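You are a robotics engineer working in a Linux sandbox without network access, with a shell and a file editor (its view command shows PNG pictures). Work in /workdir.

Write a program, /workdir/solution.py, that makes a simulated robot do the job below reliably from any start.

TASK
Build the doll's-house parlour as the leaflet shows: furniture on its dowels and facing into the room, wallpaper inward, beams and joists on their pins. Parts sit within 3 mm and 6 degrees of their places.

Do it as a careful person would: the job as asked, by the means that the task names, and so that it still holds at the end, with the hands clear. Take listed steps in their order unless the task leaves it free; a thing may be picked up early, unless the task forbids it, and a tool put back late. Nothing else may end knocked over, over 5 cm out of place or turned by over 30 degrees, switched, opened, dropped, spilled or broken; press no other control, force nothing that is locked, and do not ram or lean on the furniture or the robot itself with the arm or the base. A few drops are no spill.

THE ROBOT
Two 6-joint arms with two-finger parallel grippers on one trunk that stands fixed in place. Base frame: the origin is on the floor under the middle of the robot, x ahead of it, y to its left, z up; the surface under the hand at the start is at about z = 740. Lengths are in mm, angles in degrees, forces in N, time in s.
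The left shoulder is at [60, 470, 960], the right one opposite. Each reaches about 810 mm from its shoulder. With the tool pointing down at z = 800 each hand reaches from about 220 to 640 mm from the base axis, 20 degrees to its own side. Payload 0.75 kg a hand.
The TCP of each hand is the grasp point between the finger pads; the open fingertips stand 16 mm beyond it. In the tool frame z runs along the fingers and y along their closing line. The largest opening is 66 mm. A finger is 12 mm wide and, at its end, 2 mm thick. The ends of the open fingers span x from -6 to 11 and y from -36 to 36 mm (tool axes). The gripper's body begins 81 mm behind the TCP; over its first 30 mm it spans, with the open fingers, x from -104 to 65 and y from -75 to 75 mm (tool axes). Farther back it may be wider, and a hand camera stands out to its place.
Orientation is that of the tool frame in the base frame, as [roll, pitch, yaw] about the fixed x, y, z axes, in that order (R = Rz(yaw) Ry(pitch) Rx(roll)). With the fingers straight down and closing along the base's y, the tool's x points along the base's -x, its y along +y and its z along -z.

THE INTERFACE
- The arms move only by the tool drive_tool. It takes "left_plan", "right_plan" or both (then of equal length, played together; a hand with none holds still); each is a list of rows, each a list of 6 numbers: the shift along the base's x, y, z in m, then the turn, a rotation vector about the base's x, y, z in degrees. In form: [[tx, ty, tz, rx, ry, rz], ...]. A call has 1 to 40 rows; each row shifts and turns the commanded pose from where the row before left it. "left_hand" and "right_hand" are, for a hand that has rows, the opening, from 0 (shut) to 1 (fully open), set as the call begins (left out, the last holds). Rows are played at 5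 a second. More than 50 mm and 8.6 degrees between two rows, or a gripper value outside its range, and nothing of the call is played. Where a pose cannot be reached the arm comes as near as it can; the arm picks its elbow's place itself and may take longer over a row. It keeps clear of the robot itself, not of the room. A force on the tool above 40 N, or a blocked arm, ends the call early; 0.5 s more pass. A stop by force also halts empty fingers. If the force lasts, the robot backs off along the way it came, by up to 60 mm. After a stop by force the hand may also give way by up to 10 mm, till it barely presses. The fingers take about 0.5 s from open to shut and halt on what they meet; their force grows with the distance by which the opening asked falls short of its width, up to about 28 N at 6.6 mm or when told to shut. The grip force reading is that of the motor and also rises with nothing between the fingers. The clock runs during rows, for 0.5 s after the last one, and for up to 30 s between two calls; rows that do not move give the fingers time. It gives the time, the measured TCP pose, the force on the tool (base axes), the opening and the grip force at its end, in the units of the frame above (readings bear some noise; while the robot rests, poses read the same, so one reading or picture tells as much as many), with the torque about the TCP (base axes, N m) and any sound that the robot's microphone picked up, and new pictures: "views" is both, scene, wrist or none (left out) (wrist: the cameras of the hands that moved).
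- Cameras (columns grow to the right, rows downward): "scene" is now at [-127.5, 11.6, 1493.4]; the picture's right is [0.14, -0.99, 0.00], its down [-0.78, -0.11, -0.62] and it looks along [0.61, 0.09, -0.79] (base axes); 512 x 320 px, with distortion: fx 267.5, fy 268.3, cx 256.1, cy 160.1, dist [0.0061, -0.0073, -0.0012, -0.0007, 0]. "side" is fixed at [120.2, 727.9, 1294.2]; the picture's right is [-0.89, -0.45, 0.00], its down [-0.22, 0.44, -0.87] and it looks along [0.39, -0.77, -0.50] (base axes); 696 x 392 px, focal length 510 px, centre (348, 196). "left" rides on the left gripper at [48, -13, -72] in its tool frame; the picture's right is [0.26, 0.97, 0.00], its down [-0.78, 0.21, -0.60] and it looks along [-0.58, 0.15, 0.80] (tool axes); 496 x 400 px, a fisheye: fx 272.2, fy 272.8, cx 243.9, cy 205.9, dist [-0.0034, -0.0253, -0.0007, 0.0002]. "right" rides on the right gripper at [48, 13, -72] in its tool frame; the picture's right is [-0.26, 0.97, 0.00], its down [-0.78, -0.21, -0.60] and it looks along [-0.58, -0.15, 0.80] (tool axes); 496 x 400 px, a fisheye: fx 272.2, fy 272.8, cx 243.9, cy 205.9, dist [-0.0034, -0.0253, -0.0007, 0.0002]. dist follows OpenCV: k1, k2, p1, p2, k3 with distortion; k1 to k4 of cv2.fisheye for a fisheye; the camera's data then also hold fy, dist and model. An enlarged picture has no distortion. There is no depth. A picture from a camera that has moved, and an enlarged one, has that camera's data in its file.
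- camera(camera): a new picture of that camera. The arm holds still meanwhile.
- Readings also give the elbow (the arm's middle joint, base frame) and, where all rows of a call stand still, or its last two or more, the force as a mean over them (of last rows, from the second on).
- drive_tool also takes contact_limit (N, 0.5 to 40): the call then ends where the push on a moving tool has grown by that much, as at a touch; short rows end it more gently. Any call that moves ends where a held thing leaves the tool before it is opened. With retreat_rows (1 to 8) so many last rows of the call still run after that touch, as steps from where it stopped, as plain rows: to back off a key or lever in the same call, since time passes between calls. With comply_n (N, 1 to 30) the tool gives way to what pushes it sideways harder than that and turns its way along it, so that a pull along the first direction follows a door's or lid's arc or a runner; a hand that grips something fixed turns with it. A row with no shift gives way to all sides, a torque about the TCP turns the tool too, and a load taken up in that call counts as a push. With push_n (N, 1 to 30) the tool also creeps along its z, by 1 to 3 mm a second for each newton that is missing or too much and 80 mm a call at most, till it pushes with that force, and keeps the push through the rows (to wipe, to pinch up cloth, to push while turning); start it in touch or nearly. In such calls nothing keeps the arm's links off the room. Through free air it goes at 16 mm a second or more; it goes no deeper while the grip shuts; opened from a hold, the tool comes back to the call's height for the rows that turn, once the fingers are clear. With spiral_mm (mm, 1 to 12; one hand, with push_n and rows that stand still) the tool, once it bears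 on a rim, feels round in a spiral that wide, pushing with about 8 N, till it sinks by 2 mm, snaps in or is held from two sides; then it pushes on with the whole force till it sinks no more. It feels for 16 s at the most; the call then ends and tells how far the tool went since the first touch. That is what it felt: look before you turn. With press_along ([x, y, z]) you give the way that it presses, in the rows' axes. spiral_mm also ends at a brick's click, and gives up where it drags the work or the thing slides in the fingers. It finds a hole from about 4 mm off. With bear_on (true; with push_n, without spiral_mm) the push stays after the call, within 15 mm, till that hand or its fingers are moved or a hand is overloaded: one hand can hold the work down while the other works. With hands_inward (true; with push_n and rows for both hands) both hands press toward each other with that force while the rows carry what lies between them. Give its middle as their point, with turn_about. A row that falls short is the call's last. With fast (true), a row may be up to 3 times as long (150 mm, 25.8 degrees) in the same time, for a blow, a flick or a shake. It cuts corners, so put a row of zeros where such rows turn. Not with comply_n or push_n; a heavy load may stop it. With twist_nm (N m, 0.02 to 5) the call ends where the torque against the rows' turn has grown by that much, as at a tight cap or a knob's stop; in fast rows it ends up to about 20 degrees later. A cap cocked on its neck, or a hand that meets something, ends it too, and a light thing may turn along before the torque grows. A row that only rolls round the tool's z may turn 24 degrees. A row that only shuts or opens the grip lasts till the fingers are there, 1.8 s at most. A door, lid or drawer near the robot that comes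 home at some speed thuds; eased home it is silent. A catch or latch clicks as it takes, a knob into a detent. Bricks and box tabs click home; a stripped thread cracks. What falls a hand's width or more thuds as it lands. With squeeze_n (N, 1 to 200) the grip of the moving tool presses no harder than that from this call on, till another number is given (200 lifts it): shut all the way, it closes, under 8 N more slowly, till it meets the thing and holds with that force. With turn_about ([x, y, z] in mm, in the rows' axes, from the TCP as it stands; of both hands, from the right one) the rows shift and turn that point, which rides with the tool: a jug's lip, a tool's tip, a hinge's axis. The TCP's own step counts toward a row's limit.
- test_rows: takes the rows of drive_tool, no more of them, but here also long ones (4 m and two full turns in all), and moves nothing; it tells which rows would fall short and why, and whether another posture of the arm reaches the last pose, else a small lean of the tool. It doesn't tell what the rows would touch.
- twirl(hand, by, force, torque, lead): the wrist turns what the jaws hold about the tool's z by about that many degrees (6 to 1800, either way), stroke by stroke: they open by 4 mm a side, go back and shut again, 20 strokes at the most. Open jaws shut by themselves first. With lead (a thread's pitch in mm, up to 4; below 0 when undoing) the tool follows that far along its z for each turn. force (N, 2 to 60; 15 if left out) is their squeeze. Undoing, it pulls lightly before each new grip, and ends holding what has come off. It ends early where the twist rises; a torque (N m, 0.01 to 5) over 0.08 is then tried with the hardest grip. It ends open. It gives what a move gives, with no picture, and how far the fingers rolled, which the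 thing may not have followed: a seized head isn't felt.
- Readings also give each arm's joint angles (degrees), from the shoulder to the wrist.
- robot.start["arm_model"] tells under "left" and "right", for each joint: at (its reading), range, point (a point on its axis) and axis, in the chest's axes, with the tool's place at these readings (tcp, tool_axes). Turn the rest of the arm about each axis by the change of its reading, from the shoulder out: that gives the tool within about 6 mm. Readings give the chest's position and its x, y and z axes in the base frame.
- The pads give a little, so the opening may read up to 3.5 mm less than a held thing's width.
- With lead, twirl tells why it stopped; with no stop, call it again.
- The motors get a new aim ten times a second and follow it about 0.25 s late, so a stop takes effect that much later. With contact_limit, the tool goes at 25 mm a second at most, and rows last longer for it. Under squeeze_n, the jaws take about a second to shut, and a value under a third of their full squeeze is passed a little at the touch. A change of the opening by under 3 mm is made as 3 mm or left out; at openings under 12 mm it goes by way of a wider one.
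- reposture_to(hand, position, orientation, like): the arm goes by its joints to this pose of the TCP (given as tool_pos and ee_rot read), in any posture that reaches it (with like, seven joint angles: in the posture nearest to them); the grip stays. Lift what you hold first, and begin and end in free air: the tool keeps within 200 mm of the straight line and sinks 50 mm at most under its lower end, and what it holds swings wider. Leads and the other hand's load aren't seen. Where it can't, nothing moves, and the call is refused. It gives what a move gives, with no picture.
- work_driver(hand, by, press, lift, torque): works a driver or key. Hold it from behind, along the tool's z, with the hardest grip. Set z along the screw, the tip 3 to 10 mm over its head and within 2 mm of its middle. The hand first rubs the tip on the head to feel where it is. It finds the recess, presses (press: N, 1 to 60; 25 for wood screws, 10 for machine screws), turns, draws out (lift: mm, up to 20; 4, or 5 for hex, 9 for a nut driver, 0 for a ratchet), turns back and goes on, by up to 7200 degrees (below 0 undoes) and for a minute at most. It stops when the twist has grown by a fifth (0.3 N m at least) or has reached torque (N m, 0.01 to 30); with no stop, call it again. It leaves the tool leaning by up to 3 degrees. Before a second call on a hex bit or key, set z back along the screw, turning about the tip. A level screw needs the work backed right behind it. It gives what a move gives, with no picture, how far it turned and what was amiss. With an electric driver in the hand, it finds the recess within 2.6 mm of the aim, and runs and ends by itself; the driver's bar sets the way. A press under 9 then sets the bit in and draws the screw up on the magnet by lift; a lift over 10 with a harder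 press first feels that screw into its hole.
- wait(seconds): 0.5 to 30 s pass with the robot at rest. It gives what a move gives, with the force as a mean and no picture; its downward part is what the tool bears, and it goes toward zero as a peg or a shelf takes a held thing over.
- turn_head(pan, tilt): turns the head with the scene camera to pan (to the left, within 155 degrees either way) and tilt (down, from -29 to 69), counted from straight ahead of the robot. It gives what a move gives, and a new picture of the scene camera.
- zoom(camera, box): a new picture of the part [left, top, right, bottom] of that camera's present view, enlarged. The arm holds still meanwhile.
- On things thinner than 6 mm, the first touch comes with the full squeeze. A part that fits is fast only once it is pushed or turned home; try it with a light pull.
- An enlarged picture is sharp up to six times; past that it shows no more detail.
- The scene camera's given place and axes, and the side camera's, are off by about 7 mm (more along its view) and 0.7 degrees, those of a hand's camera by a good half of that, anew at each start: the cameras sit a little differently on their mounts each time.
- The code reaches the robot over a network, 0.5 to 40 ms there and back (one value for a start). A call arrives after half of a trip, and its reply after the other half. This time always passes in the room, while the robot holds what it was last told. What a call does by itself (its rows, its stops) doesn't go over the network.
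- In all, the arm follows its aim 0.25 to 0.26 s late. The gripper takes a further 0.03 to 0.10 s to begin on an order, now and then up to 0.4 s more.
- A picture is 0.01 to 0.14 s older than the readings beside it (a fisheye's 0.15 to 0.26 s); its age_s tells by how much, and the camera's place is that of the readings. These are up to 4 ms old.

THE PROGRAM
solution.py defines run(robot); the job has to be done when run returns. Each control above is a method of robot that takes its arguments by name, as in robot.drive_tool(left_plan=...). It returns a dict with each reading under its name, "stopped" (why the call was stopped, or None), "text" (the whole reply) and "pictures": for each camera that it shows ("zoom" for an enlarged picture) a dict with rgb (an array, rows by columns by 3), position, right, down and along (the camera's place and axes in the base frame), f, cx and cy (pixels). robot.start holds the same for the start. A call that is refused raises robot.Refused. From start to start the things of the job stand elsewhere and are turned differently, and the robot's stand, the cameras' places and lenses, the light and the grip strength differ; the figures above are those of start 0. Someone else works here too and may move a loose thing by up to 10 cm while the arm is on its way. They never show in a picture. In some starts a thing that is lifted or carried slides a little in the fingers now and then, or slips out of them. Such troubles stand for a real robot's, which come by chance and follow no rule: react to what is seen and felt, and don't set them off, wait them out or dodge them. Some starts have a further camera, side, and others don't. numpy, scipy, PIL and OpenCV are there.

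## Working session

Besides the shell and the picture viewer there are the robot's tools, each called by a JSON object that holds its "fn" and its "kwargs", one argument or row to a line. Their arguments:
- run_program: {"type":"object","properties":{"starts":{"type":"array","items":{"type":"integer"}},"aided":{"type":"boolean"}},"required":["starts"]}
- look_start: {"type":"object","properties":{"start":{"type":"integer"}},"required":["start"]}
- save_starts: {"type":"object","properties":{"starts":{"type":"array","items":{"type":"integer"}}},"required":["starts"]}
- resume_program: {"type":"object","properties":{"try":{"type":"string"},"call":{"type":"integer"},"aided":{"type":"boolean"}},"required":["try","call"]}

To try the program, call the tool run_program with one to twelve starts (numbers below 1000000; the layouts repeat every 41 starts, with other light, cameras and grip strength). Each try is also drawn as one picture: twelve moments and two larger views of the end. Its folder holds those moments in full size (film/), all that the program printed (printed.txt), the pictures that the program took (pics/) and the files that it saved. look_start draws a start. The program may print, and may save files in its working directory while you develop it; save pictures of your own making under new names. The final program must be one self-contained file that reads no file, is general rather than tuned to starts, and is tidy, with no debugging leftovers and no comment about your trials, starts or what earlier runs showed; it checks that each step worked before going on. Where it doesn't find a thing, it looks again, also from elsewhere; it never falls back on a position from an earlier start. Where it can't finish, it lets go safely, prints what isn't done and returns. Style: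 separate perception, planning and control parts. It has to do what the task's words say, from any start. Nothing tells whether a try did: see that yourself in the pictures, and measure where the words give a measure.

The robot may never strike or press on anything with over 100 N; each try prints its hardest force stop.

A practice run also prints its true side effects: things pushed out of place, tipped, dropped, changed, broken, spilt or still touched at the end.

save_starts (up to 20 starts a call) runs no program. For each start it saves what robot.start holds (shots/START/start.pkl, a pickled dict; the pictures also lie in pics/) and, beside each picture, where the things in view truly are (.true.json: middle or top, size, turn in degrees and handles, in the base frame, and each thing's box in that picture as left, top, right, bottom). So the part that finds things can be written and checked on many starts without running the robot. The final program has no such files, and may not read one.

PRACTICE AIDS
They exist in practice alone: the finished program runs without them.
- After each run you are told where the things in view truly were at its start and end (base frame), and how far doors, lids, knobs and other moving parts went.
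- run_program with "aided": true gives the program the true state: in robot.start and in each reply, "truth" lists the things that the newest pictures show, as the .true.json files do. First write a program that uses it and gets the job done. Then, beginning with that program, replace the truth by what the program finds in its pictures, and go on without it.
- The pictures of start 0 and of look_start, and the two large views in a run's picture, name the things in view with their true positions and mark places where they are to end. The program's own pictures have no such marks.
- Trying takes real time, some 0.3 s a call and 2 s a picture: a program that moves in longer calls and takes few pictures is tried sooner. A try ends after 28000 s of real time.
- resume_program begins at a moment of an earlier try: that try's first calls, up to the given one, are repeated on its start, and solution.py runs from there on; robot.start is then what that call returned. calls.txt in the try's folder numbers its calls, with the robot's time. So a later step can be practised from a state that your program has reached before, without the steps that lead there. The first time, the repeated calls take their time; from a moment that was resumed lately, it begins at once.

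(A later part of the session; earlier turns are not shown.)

View /workdir/v/a.png

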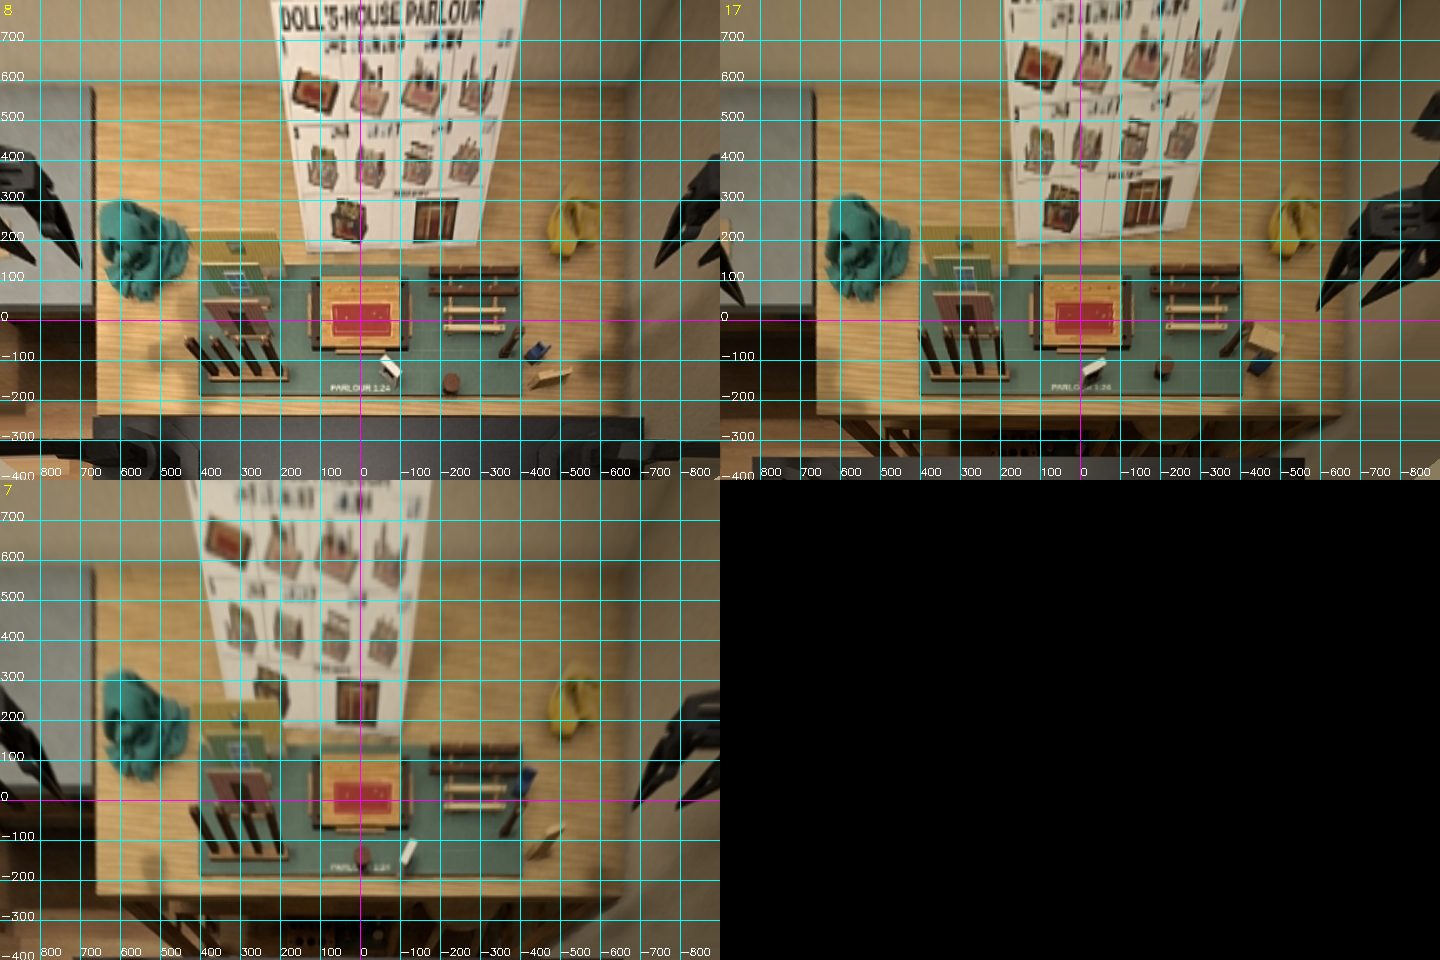

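```bash
cd /workdir; ls; wc -l src/*.py dev/*.py; cat build.sh
```

```text
build.sh
dev
pics
runs
shots
solution.py
src
start0
v
   185 src/00_head.py
   175 src/10_models.py
   101 src/15_arm.py
   312 src/20_vision.py
    79 src/22_reckon.py
    47 src/23_world.py
    33 src/24_kit.py
   179 src/25_search.py
   108 src/26_eyes.py
   131 src/30_paths.py
   104 src/31_grasps.py
   210 src/33_plans.py
   116 src/40_hand.py
    77 src/42_moves.py
   143 src/44_job.py
    19 dev/a1.py
    21 dev/a2.py
    11 dev/a3.py
    38 dev/a4.py
    10 dev/a5.py
    18 dev/a6.py
    56 dev/ba.py
    70 dev/base.py
    18 dev/c1.py
    11 dev/c2.py
     9 dev/d1.py
    32 dev/e2.py
    32 dev/e3.py
    35 dev/e4.py
    26 dev/e5.py
    26 dev/e6.py
     6 dev/ed.py
    17 dev/f1.py
    13 dev/f2.py
    25 dev/f3.py
    49 dev/f4.py
    15 dev/lf.py
    15 dev/lf2.py
    36 dev/lib.py
    14 dev/mont.py
    13 dev/p1.py
    18 dev/plot.py
   136 dev/pm.py
    21 dev/r1.py
     7 dev/s0.py
    25 dev/s1.py
    12 dev/s2.py
    20 dev/s3.py
    10 dev/s4.py
    61 dev/spy.py
    21 dev/state.py
    17 dev/sv.py
    19 dev/t2.py
     4 dev/t3.py
    13 dev/truth.py
    40 dev/util.py
    47 dev/x1.py
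    18 dev/x2.py
    72 dev/x3.py
    23 dev/x4.py
    15 dev/x5.py
  3234 total
#!/bin/sh
# build.sh [dev files]: concatenate the sources (and dev add-ons) into solution.py
cd /workdir; cat src/*.py "$@" > solution.py
```

```bash
cd /workdir; cat src/00_head.py src/10_models.py
```

```text
"""Build the doll's-house parlour with two arms.

The file has four parts: geometry and models, perception, planning and control.
Lengths are in mm and angles in degrees; a pose is a 4 x 4 matrix.
"""
import copy
import itertools

import cv2
import numpy as np
from scipy.ndimage import gaussian_filter1d, maximum_filter1d
from scipy.spatial import ConvexHull
from scipy.spatial.transform import Rotation

# ======================================================================================
# Geometry
# ======================================================================================

X, Y, Z = np.eye(3)


def unit(v):
    v = np.asarray(v, float)
    return v / np.maximum(np.linalg.norm(v, axis=-1, keepdims=True), 1e-12)


def turn(vector):
    """Rotation matrix of a rotation vector in degrees."""
    return cv2.Rodrigues(np.radians(np.asarray(vector, float)))[0]


def turn_vector(matrix):
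    return Rotation.from_matrix(matrix[:3, :3]).as_rotvec(degrees=True)


def pose(position=(0, 0, 0), rotation=None):
    T = np.eye(4)
    T[:3, 3] = position
    if rotation is not None:
        T[:3, :3] = rotation
    return T


def upright(x, y, z, yaw):
    return pose((x, y, z), turn(yaw * Z))


def inverse(T):
    return pose(-T[:3, :3].T @ T[:3, 3], T[:3, :3].T)


def apply(T, points):
    return np.asarray(points, float) @ T[:3, :3].T + T[:3, 3]


def shifted(T, by):
    return pose(T[:3, 3] + by, T[:3, :3])


def motion(twist, pivot):
    """The rigid motion that turns by twist[3:] about pivot and shifts by twist[:3]."""
    R = turn(twist[3:])
    return pose(pivot + twist[:3] - R @ pivot, R)


def twist_of(M, pivot):
    return np.r_[apply(M, pivot) - pivot, turn_vector(M)]


def gap(A, B):
    """Shift and turn, in the outer frame, that lead from pose A to pose B."""
    return np.r_[B[:3, 3] - A[:3, 3], turn_vector(B[:3, :3] @ A[:3, :3].T)]


def blend(A, B, share):
    step = gap(A, B) * share
    return pose(A[:3, 3] + step[:3], turn(step[3:]) @ A[:3, :3])


def yaw_of(T):
    return np.degrees(np.arctan2(T[1, 0], T[0, 0]))


def lean_of(T):
    return np.degrees(np.arccos(np.clip(T[2, 2], -1, 1)))


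def wrap(angle):
    return (angle + 180) % 360 - 180


def slab(z, xs, ys):
    return [(x, y, z) for x in xs for y in ys]


def brick(xs, ys, zs):
    return slab(zs[0], xs, ys) + slab(zs[1], xs, ys)


class Solid:
    """A convex piece of one colour. Trust says how well its edges match the real thing."""

    def __init__(self, points, colour, trust=1.0):
        self.points, self.colour, self.trust = np.asarray(points, float), colour, trust


def box(xs, ys, zs, colour, trust=1.0):
    return Solid(list(itertools.product(xs, ys, zs)), colour, trust)


def lathe(x, y, profile, colour, trust=1.0, sides=12):
    """A round piece about an upright axis; profile lists (radius, height)."""
    a = np.arange(sides) * 2 * np.pi / sides
    grow = 2 / (1 + np.cos(np.pi / sides))
    return Solid([(x + grow * r * np.cos(t), y + grow * r * np.sin(t), z)
                  for r, z in profile for t in a], colour, trust)


def moved(solid, T):
    return Solid(apply(T, solid.points), solid.colour, solid.trust)


class Shape:
    """Convex solids and printed lines, laid out for ray casting, edge sampling and clearance tests."""

    def __init__(self, solids, lines=()):
        self.solids, self.lines = solids, np.array(lines, float).reshape(-1, 2, 3)
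        self.points = np.vstack([s.points for s in solids])
        planes, owner, edges, volumes, first = [], [], [], [], 0
        for index, solid in enumerate(solids):
            hull = ConvexHull(solid.points)
            alike = np.abs(hull.equations[:, None] - hull.equations).max(-1) < 1e-5
            kept, face = np.unique(alike.argmax(1), return_inverse=True)
            for a, neighbours in enumerate(hull.neighbors):
                for k, b in enumerate(neighbours):
                    if face[a] < face[b]:
                        ends = np.delete(hull.simplices[a], k) + first
                        edges.append((*ends, face[a] + len(owner), face[b] + len(owner)))
            planes.append(hull.equations[kept])
            volumes.append(hull.volume)
            owner += [index] * len(kept)
            first += len(solid.points)
        self.planes, self.owner, self.edges = np.vstack(planes), np.array(owner), np.array(edges)
        normals = self.planes[:, :3]
        self.creased = (normals[self.edges[:, 2]] * normals[self.edges[:, 3]]).sum(1) < 0.6
        self.colours = np.array([solids[i].colour for i in owner], float)
        self.trust = np.array([solids[i].trust for i in owner])
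        self.low, self.high = self.points.min(0), self.points.max(0)
        self.middle = (self.low + self.high) / 2
        self.centre = np.average([s.points.mean(0) for s in solids], axis=0, weights=volumes)
        self.radius = np.linalg.norm(self.points - self.middle, axis=1).max()
        spans = [np.c_[s.points.min(0), s.points.max(0)] for s in solids]
        self.blocks = np.array([brick(*span) for span in spans if np.ptp(span, axis=1).min() > 0.6], float)

    def cast(self, origin, rays):
        """For rays from one origin: one over the distance to the first hit (0: none), and its face."""
        height = self.planes[:, :3] @ origin + self.planes[:, 3]
        height[np.abs(height) < 1e-6] = 1e-6
        outside = np.bincount(self.owner, height > 0) > 0
        front = np.flatnonzero(height > 0)
        back = np.flatnonzero((height < 0) & outside[self.owner])
        if not len(front):
            return np.zeros(len(rays)), np.zeros(len(rays), int)
        slopes = (-self.planes[:, :3] / height[:, None]).astype(np.float32)
        rays = rays.T.astype(np.float32)
        entries = slopes[front] @ rays
        starts = np.flatnonzero(np.diff(self.owner[front], prepend=-1))
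        enter = np.minimum.reduceat(entries, starts)
        leave = np.maximum.reduceat(slopes[back] @ rays,
                                    np.flatnonzero(np.diff(self.owner[back], prepend=-1)))
        enter[(enter <= leave) | (enter < 0)] = 0
        solid = np.flatnonzero(outside)[enter.argmax(0)]
        entries[self.owner[front][:, None] != solid] = np.inf
        return enter.max(0), front[entries.argmin(0)]


class Body:
    """A shape at a pose."""

    def __init__(self, name, shape, at=None):
        self.name, self.shape, self.pose = name, shape, np.eye(4) if at is None else at

    @property
    def middle(self):
        return apply(self.pose, self.shape.middle)


# ======================================================================================
# Models. The kit frame has its origin under the middle of the parlour floor, on the mat,
# with x to the back of the room and y to its left. A part's own frame has x along its
# long side and its front towards -y, with the origin in the middle of its foot.
# ======================================================================================

GREEN, BENCH, PINE, OAK, DARK = (98, 128, 108), (180, 160, 106), (164, 138, 88), (202, 165, 90), (78, 70, 58)
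RUG, CREAM, BLACK, DOWEL, WALNUT = (164, 71, 63), (215, 208, 148), (18, 17, 14), (205, 188, 130), (98, 71, 46)
PALE, WHITE, BLUE, RUBBER = (210, 196, 135), (220, 232, 208), (58, 77, 108), (30, 29, 26)

FLOOR_TOP, BENCH_TOP = 18.0, -10.0
MAT_X, MAT_Y = (-190.0, 130.0), (-400.0, 400.0)
SOCKETS = [(x, y) for x in (65, -65) for y in (100, -100)]
POST_HEIGHT, WALL_HEIGHT, BEAM_HEIGHT = 110.0, 108.0, 9.5


def both(size):
    return np.array([-size, size], float)


def peg(x, y, z, radius, height, trust):
    return lathe(x, y, [(radius, z), (radius, z + height - 1.3), (radius - 0.9, z + height)], DOWEL, trust)


def patch(x, y, z, radius, colour):
    return lathe(x, y, [(radius, z), (radius, z + 0.05)], colour, 0.4)


def dial(x, y, z, radius, colour):
    return moved(patch(0, 0, 0, radius, colour), pose((x, y, z), turn(90 * X)))


def cushion(xs, ys, zs, bevel=1.5):
    spans = [(min(s), max(s)) for s in (xs, ys, zs)]
    points = [p for k in range(3) for p in itertools.product(
        *[(low, high) if j == k else (low + bevel, high - bevel) for j, (low, high) in enumerate(spans)])]
    return Solid(points, BLUE, 0.6)


def mat_shape():
    lines = [[(x, MAT_Y[0], 0), (x, MAT_Y[1], 0)] for x in 50 * np.arange(-3, 4) - 30.55]
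    lines += [[(MAT_X[0], y, 0), (MAT_X[1], y, 0)] for y in 50 * np.arange(-7, 8) - 0.42]
    return Shape([box((-190, 129.2), both(399.85), (-0.05, 0), GREEN),
                  box((-189.99, 129.19), both(399.84), (BENCH_TOP, -0.02), (150, 110, 60)),
                  box((-240, 420), both(640), (-40, BENCH_TOP), BENCH, 1e-9)], lines)


DOWELS = [(52, 74), (52, 48), (52, 18), (52, -18), (53, -63), (-18, 32), (-8.84, -34.63), (-19.16, -49.37)]


def floor_shape():
    top = FLOOR_TOP - 0.15
    solids = [box(both(83.1), both(118), (0, top), DARK), box(both(83.11), both(94.75), (top - 0.01, top + 0.02), OAK),
              box((-59.9, 19.8), (-76, 68.5), (top, top + 0.04), CREAM, 0.3),
              box((-58, 17.9), (-74.1, 66.6), (top, top + 0.06), RUG)]
    solids += [box(x + both(5.2), y + both(5.2), (top, top + 0.03), BLACK, 0.5) for x, y in SOCKETS]
    solids += [peg(x, y, top, 2.45, 6.6, 0.5) for x, y in DOWELS]
    for side in (-1, 1):
        solids += [box(side * np.array([84.1, 92]), both(60), (0, 7.5), PINE),
                   box(both(50), side * np.array([119, 127]), (0, 7.5), PINE)]
    border = [(x, y, top + 0.06) for x, y in ((-49.6, -65.7), (9.5, -65.7), (9.5, 58.2), (-49.6, 58.2))]
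    return Shape(solids, [(border[k], border[k - 1]) for k in range(4)])


def wall_rack_shape():
    solids = []
    for x, side in itertools.product((-45.1, 24.8, 94.8), (-1, 1)):
        xs = x + side * np.array([3, 9.9])
        solids.append(box(xs, 272 + both(55.8), (0, 5.3), PINE))
        solids += [box(xs, 272 + end + both(3.8), (5.3, 17.3), PINE) for end in (-50, 50)]
    return Shape(solids)


FIXTURES = [Body("mat", mat_shape()), Body("floor", floor_shape()), Body("wall rack", wall_rack_shape()),
            Body("post rack", Shape([box(-145 + both(16), 272 + both(96), (0, 14), PINE)])),
            Body("rails", Shape([box((-45, 113.9), y + both(3.9), (0, 7.8), PINE) for y in (-330, -220.3)]))]


def fireplace_shape():
    return Shape([box(both(28), both(8.95), (0, 8.2), WHITE), box(both(28), both(8.95), (48.2, 51.8), WHITE),
                  box(both(26), (-4.9, 8.94), (38.2, 48.2), WHITE), box(both(16), (6.4, 8.93), (8.2, 38.2), (36, 36, 32))]
                 + [box((16 * s, 26 * s), (-4.9, 8.94), (8.2, 38.2), WHITE) for s in (-1, 1)])


def dresser_shape():
    return Shape([box(both(23), both(8.9), (0, 36.1), PALE), box(both(23), (-1.8, 8.9), (36.1, 76.2), PALE),
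                  box(both(23), (-4.85, 8.9), (76.2, 78.9), PALE),
                  box(both(22.9), (-1.82, -1.8), (36.1, 76.2), (125, 115, 75), 0.3)]
                 + [dial(x, -1.82, z, 5, WHITE) for x in (-14.5, 0, 14.5) for z in (47.5, 66)])


def clock_shape():
    return Shape([box(both(10.9), both(7.8), (0, 7.8), WALNUT), box(both(9.9), both(6.6), (7.8, 22), WALNUT),
                  box(both(7.4), (-5.2, 6.2), (22, 64.4), WALNUT), box(both(9.9), both(6.8), (64.4, 84.9), WALNUT),
                  dial(0, -6.8, 74.5, 7.6, WHITE)])


def armchair_shape():
    return Shape([box(both(16.85), both(15.85), (0, 9.2), WALNUT), cushion(both(11), (-15.75, 9.2), (7.7, 18.6)),
                  cushion(both(16.8), (9.2, 15.8), (7.7, 43.85))]
                 + [cushion((11 * s, 16.8 * s), (-15.75, 9.2), (7.7, 27.9)) for s in (-1, 1)])


def table_shape():
    return Shape([lathe(0, 0, [(13.65, 0), (13.65, 7.9)], WALNUT, sides=24), lathe(0, 0, [(5.6, 7.9), (5.6, 26)], WALNUT),
                  lathe(0, 0, [(20.95, 26), (20.95, 33)], (108, 80, 56), sides=24)])


def post_shape():
    corners = [box((2.8 * a, 8.75 * a), (2.8 * b, 8.75 * b), (0, POST_HEIGHT + 0.01), WALNUT) for a in (-1, 1) for b in (-1, 1)]
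    return Shape(corners + [box(both(4.85), both(4.85), (0, POST_HEIGHT), WALNUT, 0.3), peg(0, 0, POST_HEIGHT, 3, 11, 1),
                            box(both(4.8), both(4.8), (-11, 0), DOWEL)])


def wall_shape(half, paper, fittings):
    """A papered panel; fittings lists (half width, heights, how far proud, colour, trust)."""
    return Shape([box(both(half), both(2), (0, 107.6), PALE),
                  box(both(half + 0.01), (-2.02, -2), (32.9, 107.61), paper),
                  box(both(half + 0.01), (-2.02, -2), (-0.01, 32.9), (205, 215, 190))]
                 + [box(both(w), (-2 - proud, -2), zs, colour, trust) for w, zs, proud, colour, trust in fittings])


def beam_shape():
    return Shape([box(both(108.8), both(9), (0, BEAM_HEIGHT), WALNUT)]
                 + [peg(x, 0, BEAM_HEIGHT, 2.35, 9.4, 0.6) for x in both(36)]
                 + [patch(x, 0, BEAM_HEIGHT, 3.6, (30, 24, 18)) for x in both(100)])


def joist_shape():
    return Shape([box(both(74), both(6.5), (0, 8.7), PALE)] + [patch(x, 0, 8.7, 2.95, (78, 66, 40)) for x in both(65)])


SHAPES = {
    "fireplace": fireplace_shape(), "dresser": dresser_shape(), "clock": clock_shape(),
    "armchair": armchair_shape(), "table": table_shape(), "post": post_shape(),
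    "long wall": wall_shape(94.35, (232, 222, 128), [(17.8, (61.9, 87.6), 1.5, (200, 165, 65), 0.5),
                                                    (15.3, (64.4, 85.1), 1.52, (135, 175, 155), 0.4)]),
    "door wall": wall_shape(59.25, (215, 166, 152), [(18.8, (0.1, 82.5), 0.5, (102, 88, 62), 1)]),
    "window wall": wall_shape(59.25, (134, 177, 135), [(21.9, (34.2, 89.8), 1.5, WHITE, 1),
                                                      (18.9, (37.7, 86.3), 1.52, (125, 170, 195), 0.4)]),
    "beam": beam_shape(), "joist": joist_shape()}

TURNS = {"table": 24, "post": 4, "beam": 2, "joist": 2}
SYMMETRIES = {kind: np.array([upright(0, 0, 0, 360 * k / TURNS.get(kind, 1)) for k in range(TURNS.get(kind, 1))])
              for kind in SHAPES}


class Book(dict):
    """A table whose entries are worked out when first asked for."""

    def __init__(self, make):
        super().__init__()
        self.make = make

    def __missing__(self, key):
        self[key] = self.make(key)
        return self[key]


def finger_shape(side, trust, grow=0.0):
    """One finger in the tool frame, with the hand shut."""
    wider = both(grow)
    tip = slab(16 + grow, wider + (-1.1, 8.9), wider + (-0.1, 1.4))
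    knuckle = slab(-34, wider + (-18.7, 18.7), wider + (4.7, 23.4))
    root = (slab(-34.01, wider + (-19.7, 20.7), wider + (4.2, 25)) + slab(-46, wider + (-27, 30), wider + (4, 27))
            + slab(-56, wider + (-27, 30), wider + (4.5, 27)) + slab(-78, (-20, 20), wider + (5, 28)))
    return Shape([Solid(np.array(tip + knuckle) * (1, side, 1), RUBBER, trust),
                  Solid(np.array(root) * (1, side, 1), RUBBER, 0)])


FINGERS = {side: finger_shape(side, 1) for side in (-1, 1)}
FINGER_MASKS = {side: finger_shape(side, 0, 1.2) for side in (-1, 1)}
FULL_OPENING = 66.0
```

```bash
cd /workdir; cat src/15_arm.py src/20_vision.py
```

```text
# The arms. Joint angles q hold six values; all of these functions take stacks of them too.

SIDES = {"left": 1, "right": -1}
SHOULDER = np.array([60.0, 470.0, 960.0])
LINKS = np.array([(0, 0, 0), (59.5, 0, 300), (0, 0, 300), (0, 0, 0), (0, 0, 0), (0, 0, 199.8)])
UPPER_ARM, ELBOW_KINK = np.hypot(59.5, 300), np.degrees(np.arctan2(59.5, 300))
JOINT_LOW, JOINT_HIGH = np.array([-90, -60, 15, -172, 11, -172]), np.array([110, 70, 174, 172, 124, 172])


def spin(axis, angle):
    """Rotation matrices about the coordinate axis of that index."""
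    angle = np.radians(angle)
    R = np.zeros(np.shape(angle) + (3, 3))
    a, b = (axis + 1) % 3, (axis + 2) % 3
    R[..., axis, axis] = 1
    R[..., a, a] = R[..., b, b] = np.cos(angle)
    R[..., b, a], R[..., a, b] = np.sin(angle), -np.sin(angle)
    return R


def link_poses(side, q):
    """Pose of each link at its far end, in the base frame; the last one is the tool's."""
    q = np.asarray(q, float)
    poses = np.tile(np.eye(4), q.shape + (1, 1))
    R, p = np.eye(3), SHOULDER * (1, side, 1)
    for j, axis in enumerate((2, 1, 1, 2, 1, 2)):
        R = R @ spin(axis, q[..., j] * (-side if axis == 2 else 1))
        p = p + R @ LINKS[j]
        poses[..., j, :3, :3], poses[..., j, :3, 3] = R, p
    return poses


def forward(side, q):
    return link_poses(side, q)[..., 5, :, :]


def joint_axes(side, links):
    return np.array([-side * T[:3, 2] if j in (0, 3, 5) else T[:3, 1] for j, T in enumerate(links)])


def joint_motions(side, q, pivot):
    """The twist about pivot that one degree of each joint makes, as columns."""
    links = link_poses(side, q)
    axes, points = joint_axes(side, links), links[[0, 0, 1, 2, 3, 4], :3, 3]
    return np.c_[np.radians(np.cross(axes, pivot - points)), axes].T


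def gravity_levers(side, q):
    """For each joint, the torque of a unit weight at unit distance along upper arm, forearm and hand."""
    links = link_poses(side, q)
    along = np.array([unit(links[1, :3, :3] @ LINKS[1]), links[2, :3, 2], links[5, :3, 2]])
    return joint_axes(side, links) @ np.cross(Z, along).T * (np.arange(6)[:, None] <= (1, 2, 4))


def backward(side, T):
    """Joint angles, with the elbow up, for tool poses; beyond reach the elbow comes out straight."""
    wrist = T[..., :3, 3] - LINKS[5, 2] * T[..., :3, 2] - SHOULDER * (1, side, 1)
    heading = np.degrees(np.arctan2(wrist[..., 1], wrist[..., 0]))
    bend = np.arccos(np.clip(((wrist ** 2).sum(-1) - UPPER_ARM ** 2 - 300 ** 2) / (600 * UPPER_ARM), -1, 1))
    shoulder = np.degrees(np.arctan2(np.hypot(wrist[..., 0], wrist[..., 1]), wrist[..., 2])
                          - np.arctan2(300 * np.sin(bend), UPPER_ARM + 300 * np.cos(bend))) - ELBOW_KINK
    elbow = np.degrees(bend) + ELBOW_KINK
    M = np.swapaxes(spin(2, heading) @ spin(1, shoulder + elbow), -1, -2) @ T[..., :3, :3]
    hand = np.degrees([np.arctan2(M[..., 1, 2], M[..., 0, 2]), np.arccos(np.clip(M[..., 2, 2], -1, 1)),
                       np.arctan2(M[..., 2, 1], -M[..., 2, 0])])
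    return np.stack([-side * heading, shoulder, elbow, -side * hand[0], hand[1], -side * hand[2]], -1)


def within_limits(q, margin=0.0):
    return ((q > JOINT_LOW + margin) & (q < JOINT_HIGH - margin)).all(-1)


def hand_pieces(side, opening):
    """Corners of the convex pieces of a hand, in the tool frame; the two finger ends come first."""
    tip = slab(16, (-1.5, 9.5), (0, 2)) + slab(-34, (-19, 19), (3, 23.5))
    root = brick((-27, 30), (4, 28), (-34, -78))
    fingers = [(np.array(piece) + (0, opening / 2, 0)) * (1, s, 1) for piece in (tip, root) for s in (-1, 1)]
    return np.array(fingers + [brick((-22, 30), both(77), (-77, -108)), brick((-120, -22), both(25), (-84, -140)),
                               brick((30, 65), both(13) - 13 * side, (-69, -105)),
                               brick((-42, 32), both(32), (-108, -225))], float)


def hand_blocks(side, opening):
    """The same hand as boxes along the tool's axes, with its tapering fingers cut in slices."""
    pieces, cuts = hand_pieces(side, opening), (0, 0.12, 0.27, 0.48, 0.72, 1)
    return np.vstack([[np.vstack([p[:4] + share * (p[4:] - p[:4]) for share in ends])
                       for p in pieces[:2] for ends in zip(cuts, cuts[1:])], pieces[2:]])


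FOREARM = np.array([brick(both(28), both(32), (25, -320))], float)
UPPER_LINK = np.array([slab(20, both(30), both(35)) + slab(-300, both(30) - 59.5, both(35))], float)


def arm_mask(pieces):
    return Shape([Solid(corners, RUBBER, 0) for corners in pieces])


PALM_MASKS = {side: arm_mask(hand_pieces(side, 0)[4:]) for side in (-1, 1)}
LINK_MASKS = {1: arm_mask(UPPER_LINK), 2: arm_mask(FOREARM)}


# ======================================================================================
# Perception: pictures, and fitting models to their edges
# ======================================================================================

class View:
    """One picture with its lens, and the camera's pose."""

    def __init__(self, picture):
        axes = np.array([picture["right"], picture["down"], picture["along"]], float).T
        u, _, v = np.linalg.svd(axes)
        self.read_pose = pose(picture["position"], u @ v)
        self.pose = self.read_pose.copy()
        self.focal = np.array([picture["f"], picture.get("fy", picture["f"])], float)
        self.centre = np.array([picture["cx"], picture["cy"]], float)
        self.lens = np.array(picture.get("dist", np.zeros(5)), float)
        self.fisheye = picture.get("model") == "fisheye"
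        self.rgb = np.asarray(picture["rgb"], np.float32)
        self.size = np.array(self.rgb.shape[1::-1])
        self.doubt, self.masks = np.zeros((6, 6)), []

    def slack(self, pivot):
        """Covariance, about pivot, of how far a model there may seem off in this view alone."""
        line = pivot - self.pose[:3, 3]
        slack = repivot(self.doubt, self.pose[:3, 3], pivot) + spread_of(0.08 + 0.1 * np.linalg.norm(line) / self.focal[0], 0.12)
        slack[:3, :3] += np.outer(line, line) * 0.008 ** 2
        return slack

    def _bend(self, xy):
        """Lens distortion of ideal picture coordinates."""
        k, r2 = self.lens, (xy ** 2).sum(-1, keepdims=True)
        if self.fisheye:
            return xy * (1 + r2 * (k[0] + r2 * (k[1] + r2 * (k[2] + r2 * k[3]))))
        slant = k[[3, 2]]
        return (xy * (1 + r2 * (k[0] + r2 * (k[1] + r2 * k[4])))
                + 2 * xy * (xy @ slant)[..., None] + r2 * slant)

    def project(self, points):
        """Pixels of points; those behind the camera come out far outside the picture."""
        p = (np.asarray(points, float) - self.pose[:3, 3]) @ self.pose[:3, :3]
        r = np.hypot(p[..., :1], p[..., 1:2]) + 1e-9
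        angle = np.arctan2(r, p[..., 2:])
        limit = 1.3 if self.fisheye or not self.lens.any() else 0.95
        xy = p[..., :2] / r * (angle if self.fisheye else np.tan(np.minimum(angle, limit)))
        return np.where(angle < limit, self._bend(xy) * self.focal + self.centre, -1e4)

    def rays(self, pixels):
        seen = (np.asarray(pixels, float) - self.centre) / self.focal
        xy = seen.copy()
        for _ in range(8 if self.lens.any() else 0):
            xy += seen - self._bend(xy)
        if self.fisheye:
            angle = np.linalg.norm(xy, axis=-1, keepdims=True) + 1e-9
            local = np.concatenate([xy / angle * np.sin(angle), np.cos(angle)], -1)
        else:
            local = unit(np.concatenate([xy, np.ones_like(xy[..., :1])], -1))
        return local @ self.pose[:3, :3].T

    def inside(self, pixels, margin=4):
        ok = ((pixels > margin) & (pixels < self.size - 1 - margin)).all(-1)
        if self.fisheye:
            ok &= np.linalg.norm((pixels - self.centre) / self.focal, axis=-1) < 0.98
        return ok

    def sample(self, pixels, image=None):
        pixels = pixels.astype(np.float32)
        return cv2.remap(self.rgb if image is None else image, pixels[..., 0], pixels[..., 1],
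                         cv2.INTER_LINEAR, borderMode=cv2.BORDER_REPLICATE)


SHADE = np.array([0.58, 0.56, 0.5])


class Hits:
    """What rays from one point meet first among some bodies."""

    def __init__(self, bodies, origin, rays):
        count = len(rays)
        nearness, self.trust = np.zeros(count), np.ones(count)
        self.body, self.face = np.full(count, -1), np.full(count, -1)
        self.normal, self.albedo = np.zeros((count, 3)), np.full((count, 3), np.nan)
        for index, body in enumerate(bodies):
            shape, R = body.shape, body.pose[:3, :3]
            towards = body.middle - origin
            reach = towards @ towards - shape.radius ** 2
            chosen = np.flatnonzero(rays @ towards > np.sqrt(reach)) if reach > 0 else np.arange(count)
            if not len(chosen):
                continue
            near, face = shape.cast((origin - body.pose[:3, 3]) @ R, rays[chosen] @ R)
            first = near > nearness[chosen]
            chosen, face = chosen[first], face[first]
            nearness[chosen], self.body[chosen], self.face[chosen] = near[first], index, face
            self.normal[chosen] = shape.planes[face, :3] @ R.T
            self.albedo[chosen], self.trust[chosen] = shape.colours[face], shape.trust[face]
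        self.distance = 1 / np.maximum(nearness, 1e-6)
        self.colour = self.albedo * (SHADE + (1 - SHADE) * np.maximum(self.normal[:, 2:], 0))


def tone(rgb):
    """Brightness and two hue values, in which exposure, colour cast and shade are offsets."""
    mix = np.array([[0.35, 0.45, 0.2], [1, -1, 0], [0.5, 0.5, -1]], np.float32)
    return np.log(np.maximum(rgb, 0) + 12) @ mix.T


class Outline:
    """Points on the visible edges of some bodies, with how each edge should look in a view."""

    def __init__(self, view, bodies, others=(), spacing=4.0, most=1200):
        self.view, eye = view, view.pose[:3, 3]
        found = [self._candidates(index, body, spacing) for index, body in enumerate(bodies)]
        points, tangents, owner, trust, is_line, source = (np.concatenate(c) for c in zip(*found))
        pixels = view.project(points)
        keep = np.flatnonzero(view.inside(pixels))
        keep = keep[np.unique(np.linspace(0, len(keep) - 1, min(len(keep), 3 * most)).astype(int))]
        points, tangents, pixels, is_line = points[keep], tangents[keep], pixels[keep], is_line[keep]
        along = unit(view.project(points + 0.05 * tangents) - pixels)
        across = along[:, ::-1] * (1, -1)
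        offsets = np.array([-2.6, -0.5, 0.5, 2.6])
        rays = view.rays(pixels + offsets[:, None, None] * across)
        hits = Hits(list(bodies) + list(others), eye, rays.reshape(-1, 3))
        colour, normal = hits.colour.reshape(4, -1, 3), hits.normal.reshape(4, -1, 3)
        distance = np.linalg.norm(points - eye, axis=1)
        nearest = hits.distance.reshape(4, -1)
        slack = 1 + 4 * distance / view.focal[0]
        own = (hits.body.reshape(4, -1) == owner[keep]) & (np.abs(nearest - distance) < 3 * slack)
        visible = own[1:3].any(0) & (nearest[1:3].min(0) > distance - 3 * slack)
        blocked = (hits.trust.reshape(4, -1) == 0).any(0)
        tones = tone(colour)
        step = tones[2] - tones[1]
        unknown = np.isnan(step).any(1)
        differs = (unknown | (np.abs(step).max(1) > 0.06) | ((normal[1] * normal[2]).sum(1) < 0.6)
                   | (np.abs(nearest[1] - nearest[2]) > 6 * slack))
        change = np.nan_to_num(np.abs(tones[[0, 3]] - tones[[1, 2]])).max((0, 2))
        crowded = change > 0.08 + 0.25 * np.nan_to_num(np.abs(step).max(1))
        good = np.flatnonzero(visible & ~blocked & np.where(is_line, ~differs & ~crowded, differs))
        good = good[np.unique(np.linspace(0, len(good) - 1, min(len(good), most)).astype(int))]
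        self.points, self.pixels, self.across = points[good], pixels[good], across[good]
        self.step, self.is_line, self.distance = step[good], is_line[good], distance[good]
        self.owner, self.source = owner[keep][good], source[keep][good]
        self.trust = trust[keep][good] * np.where(crowded[good], 0.35, 1)
        sheet = np.cross(rays[1], tangents)[good]
        self.gradient = sheet / ((sheet * (rays[2] - rays[1])[good]).sum(1) * self.distance + 1e-12)[:, None]

    def _candidates(self, index, body, spacing):
        shape, view = body.shape, self.view
        eye = apply(inverse(body.pose), view.pose[:3, 3])
        facing = shape.planes[:, :3] @ eye + shape.planes[:, 3] > 0
        a, b = facing[shape.edges[:, 2]], facing[shape.edges[:, 3]]
        trust = shape.trust[shape.edges[:, 2]]
        chosen = np.flatnonzero(((a != b) | (a & shape.creased)) & (trust > 0))
        ends = np.vstack([shape.points[shape.edges[chosen, :2]], shape.lines])
        trust = np.r_[trust[chosen], np.full(len(shape.lines), 0.6)]
        name = np.r_[chosen, -1 - np.arange(len(shape.lines))]
        run = ends[:, 1] - ends[:, 0]
        sweep = np.arccos(np.clip((unit(ends[:, 0] - eye) * unit(ends[:, 1] - eye)).sum(1), -1, 1))
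        count = np.floor(sweep * view.focal[0] / spacing + name * 0.618 % 1).astype(int)
        edge = np.repeat(np.arange(len(ends)), count)
        share = (np.arange(len(edge)) - np.repeat(np.cumsum(count) - count, count) + 0.5) / count[edge]
        return (apply(body.pose, ends[edge, 0] + share[:, None] * run[edge]),
                unit(run[edge]) @ body.pose[:3, :3].T, np.full(len(edge), index), trust[edge],
                name[edge] < 0, np.c_[name[edge], share])

    def __len__(self):
        return len(self.points)

    def search(self, reach):
        """Score, for each point, the places across its edge where the picture may show that edge."""
        self.offsets = np.arange(-reach - 3, reach + 3.1, 0.5)
        grid = self.pixels[:, None] + self.offsets[:, None] * self.across[:, None]
        along = self.across[:, None, ::-1] * (1, -1)
        rgb = sum(self.view.sample(grid + k * along) for k in (-1.3, 0, 1.3)) / 3
        tones = tone(gaussian_filter1d(rgb, 1.0, axis=1))
        before, after = np.roll(tones, 4, 1), np.roll(tones, -4, 1)
        jump, expected = after - before, self.step[:, None]
        size = np.linalg.norm(jump * (1, 1.5, 1), axis=2)
        spread = (0.4, 0.1, 0.14) + 0.35 * np.abs(expected) + 0.06 * np.abs(expected[..., :1])
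        misfit = np.nan_to_num((((jump - 0.85 * expected) / spread) ** 2).sum(2), nan=1.5)
        score = size ** 2 / (size ** 2 + 0.012) * np.exp(-0.35 * misfit)
        slope = np.linalg.norm(gaussian_filter1d(rgb, 1.3, axis=1, order=1), axis=2)
        if self.is_line.any():
            light = rgb[self.is_line].sum(2)
            slope[self.is_line] = -gaussian_filter1d(light - light.mean(1, keepdims=True), 2.6, axis=1,
                                                     order=2, truncate=6)
            ridge = np.maximum(tones - np.maximum(np.roll(tones, 6, 1), np.roll(tones, -6, 1)), 0)
            ridge = ridge[self.is_line, :, 0]
            score[self.is_line] = ridge ** 2 / (ridge ** 2 + 0.0015)
        left, right = np.roll(slope, 1, 1), np.roll(slope, -1, 1)
        peak = (slope > left) & (slope >= right) & (np.abs(self.offsets) <= reach)
        self.score = np.where(peak & self.view.inside(grid, 1), score, 0)
        self.place = self.offsets + 0.25 * (left - right) / np.minimum(left + right - 2 * slope, -1e-6)
        return self

    def jacobian(self, pivot):
        """Pixels that each point moves across its edge per mm and per degree about pivot."""
        return np.c_[self.gradient, np.radians(np.cross(self.points - pivot, self.gradient))]

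    def match(self, predicted, width):
        """For each point: where its edge lies, near the predicted offset, and how surely."""
        weight = self.score * np.exp(-0.5 * ((self.place - predicted[:, None]) / width) ** 2)
        weight = weight ** 2
        total = weight.sum(1)
        return (weight * self.place).sum(1) / (total + 1e-12), total / (total + 0.06)

    def support(self, predicted, width):
        """How well the picture backs each row of predicted offsets."""
        blurred = maximum_filter1d(self.score, 2 * int(width) + 1, axis=1)
        blurred = gaussian_filter1d(blurred, max(width, 0.8), axis=1)
        blurred[:, [0, -1]] = 0
        index = np.clip(np.rint((predicted - self.offsets[0]) * 2), 0, len(self.offsets) - 1).astype(int)
        return blurred[np.arange(len(self)), index] @ self.trust


class Fit:
    """A rigid motion about a pivot that brings model edges onto picture edges.

    Slacks hold, for each outline, the covariance of what its view alone may be off by.
    """

    def __init__(self, outlines, slacks, pivot, prior, offset, widths, start):
        self.twist, self.own = start, np.zeros((len(outlines), 6))
        jacobians = [o.jacobian(pivot) for o in outlines]
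        for width in widths:
            grams, pulls, self.counts = [], [], []
            for outline, J, slack, own in zip(outlines, jacobians, slacks, self.own):
                place, sure = outline.match(J @ (self.twist + own), width)
                weighted = J.T * sure * outline.trust / (1.5 * width ** 2)
                damping = np.linalg.inv(np.eye(6) + weighted @ J @ slack)
                grams.append(damping @ weighted @ J)
                pulls.append(damping @ weighted @ place)
                self.counts.append(float(sure @ outline.trust))
            self.information = sum(grams)
            self.twist = np.linalg.solve(self.information + prior, sum(pulls) - prior @ offset)
            self.own = [slack @ (pull - gram @ self.twist) for slack, pull, gram in zip(slacks, pulls, grams)]
        self.covariance = np.linalg.inv(self.information + prior)
        self.count = sum(self.counts)
        self.share = self.count / max(sum(o.trust.sum() for o in outlines), 1e-6)
        self.motion = motion(self.twist, pivot)


def align(outline_of, move, pivot, covariance, rounds=4, slack_of=lambda view: np.zeros((6, 6))):
    """Fit edges, given the covariance of the motion about pivot that may be needed.

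    outline_of() gives the present outlines and move(M) shifts the model by M.
    Returns the last Fit, or None where too little of the model is in view.
    """
    prior, total, fit = np.linalg.inv(covariance), np.eye(4), None
    doubt, random = covariance, np.random.default_rng(0)
    for _ in range(rounds):
        outlines = [o for o in outline_of() if len(o) >= 8]
        if not outlines:
            return None
        jacobians, slacks = [o.jacobian(pivot) for o in outlines], [slack_of(o.view) for o in outlines]
        J = np.vstack(jacobians)
        spread = np.percentile(np.sqrt(((J @ doubt) * J).sum(1)), 80)
        loose = max(np.median(np.sqrt(((j @ slack) * j).sum(1))) for j, slack in zip(jacobians, slacks))
        for o in outlines:
            o.search(int(np.clip(2.6 * np.hypot(spread, loose) + 2, 4, 48)))
        offset = twist_of(total, pivot)
        starts, width = [np.zeros(6)], max(spread, 1.0)
        if spread > 1.5:
            starts, width = _likely_twists(outlines, jacobians, doubt, spread, random), 1.5 + spread / 12
        widths = np.geomspace(1.3 * np.hypot(width, min(loose, 2)), 0.7, 6)
        fits = [Fit(outlines, slacks, pivot, prior, offset, widths, start) for start in starts]
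        fit = max(fits, key=lambda f: f.count - 0.5 * (offset + f.twist) @ prior @ (offset + f.twist))
        move(fit.motion)
        total = fit.motion @ total
        travel = np.percentile(np.abs(J @ fit.twist), 90)
        if travel < 0.7 and spread < 3:
            break
        doubt = doubt * min(1.0, (0.5 + 0.2 * travel) / max(spread, 1e-6)) ** 2
    return fit


def _likely_twists(outlines, jacobians, covariance, spread, random):
    """Search the motions that the covariance allows; returns the few best that differ."""
    root, J = np.linalg.cholesky(covariance), np.vstack(jacobians)
    units = random.normal(size=(int(np.clip(250 * spread, 500, 4000)), 6)) * 1.15
    units[0] = 0
    best = units[:1]
    for share, width in ((0.3, 0.3), (0.12, 0.18), (0.05, 0.08), (0, 0.05)):
        twists = units @ root.T
        value = sum(o.support((twists @ j.T).astype(np.float32), max(1.0, width * spread * 2))
                    for o, j in zip(outlines, jacobians)) - (units ** 2).sum(1)
        best = units[np.argsort(-value)[:40]]
        units = np.vstack([best, np.repeat(best, 15, 0) + share * random.normal(size=(600, 6))])
    kept = []
    for twist in best @ root.T:
        if all(np.std(J @ (twist - other)) > 1.5 for other in kept):
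            kept.append(twist)
    return kept[:4]


def spread_of(shift, angle):
    """Covariance of a motion from the deviations of its shifts and turns."""
    return np.diag(np.r_[np.broadcast_to(shift, 3), np.broadcast_to(angle, 3)].astype(float) ** 2)


def locate_camera(view, landmarks, others, covariance, carried=()):
    """Correct view.pose, and the bodies carried with the camera, by bodies whose poses are known."""
    def move(M):
        for thing in (view, *carried):
            thing.pose = inverse(M) @ thing.pose

    return align(lambda: [Outline(view, landmarks, [*others, *carried])], move, view.pose[:3, 3].copy(), covariance)


def repivot(covariance, old, new):
    """The covariance of a motion about one pivot, as that about another."""
    A = np.eye(6)
    A[:3, 3:] = np.radians(np.cross(np.eye(3), new - old)).T
    return A @ covariance @ A.T
```

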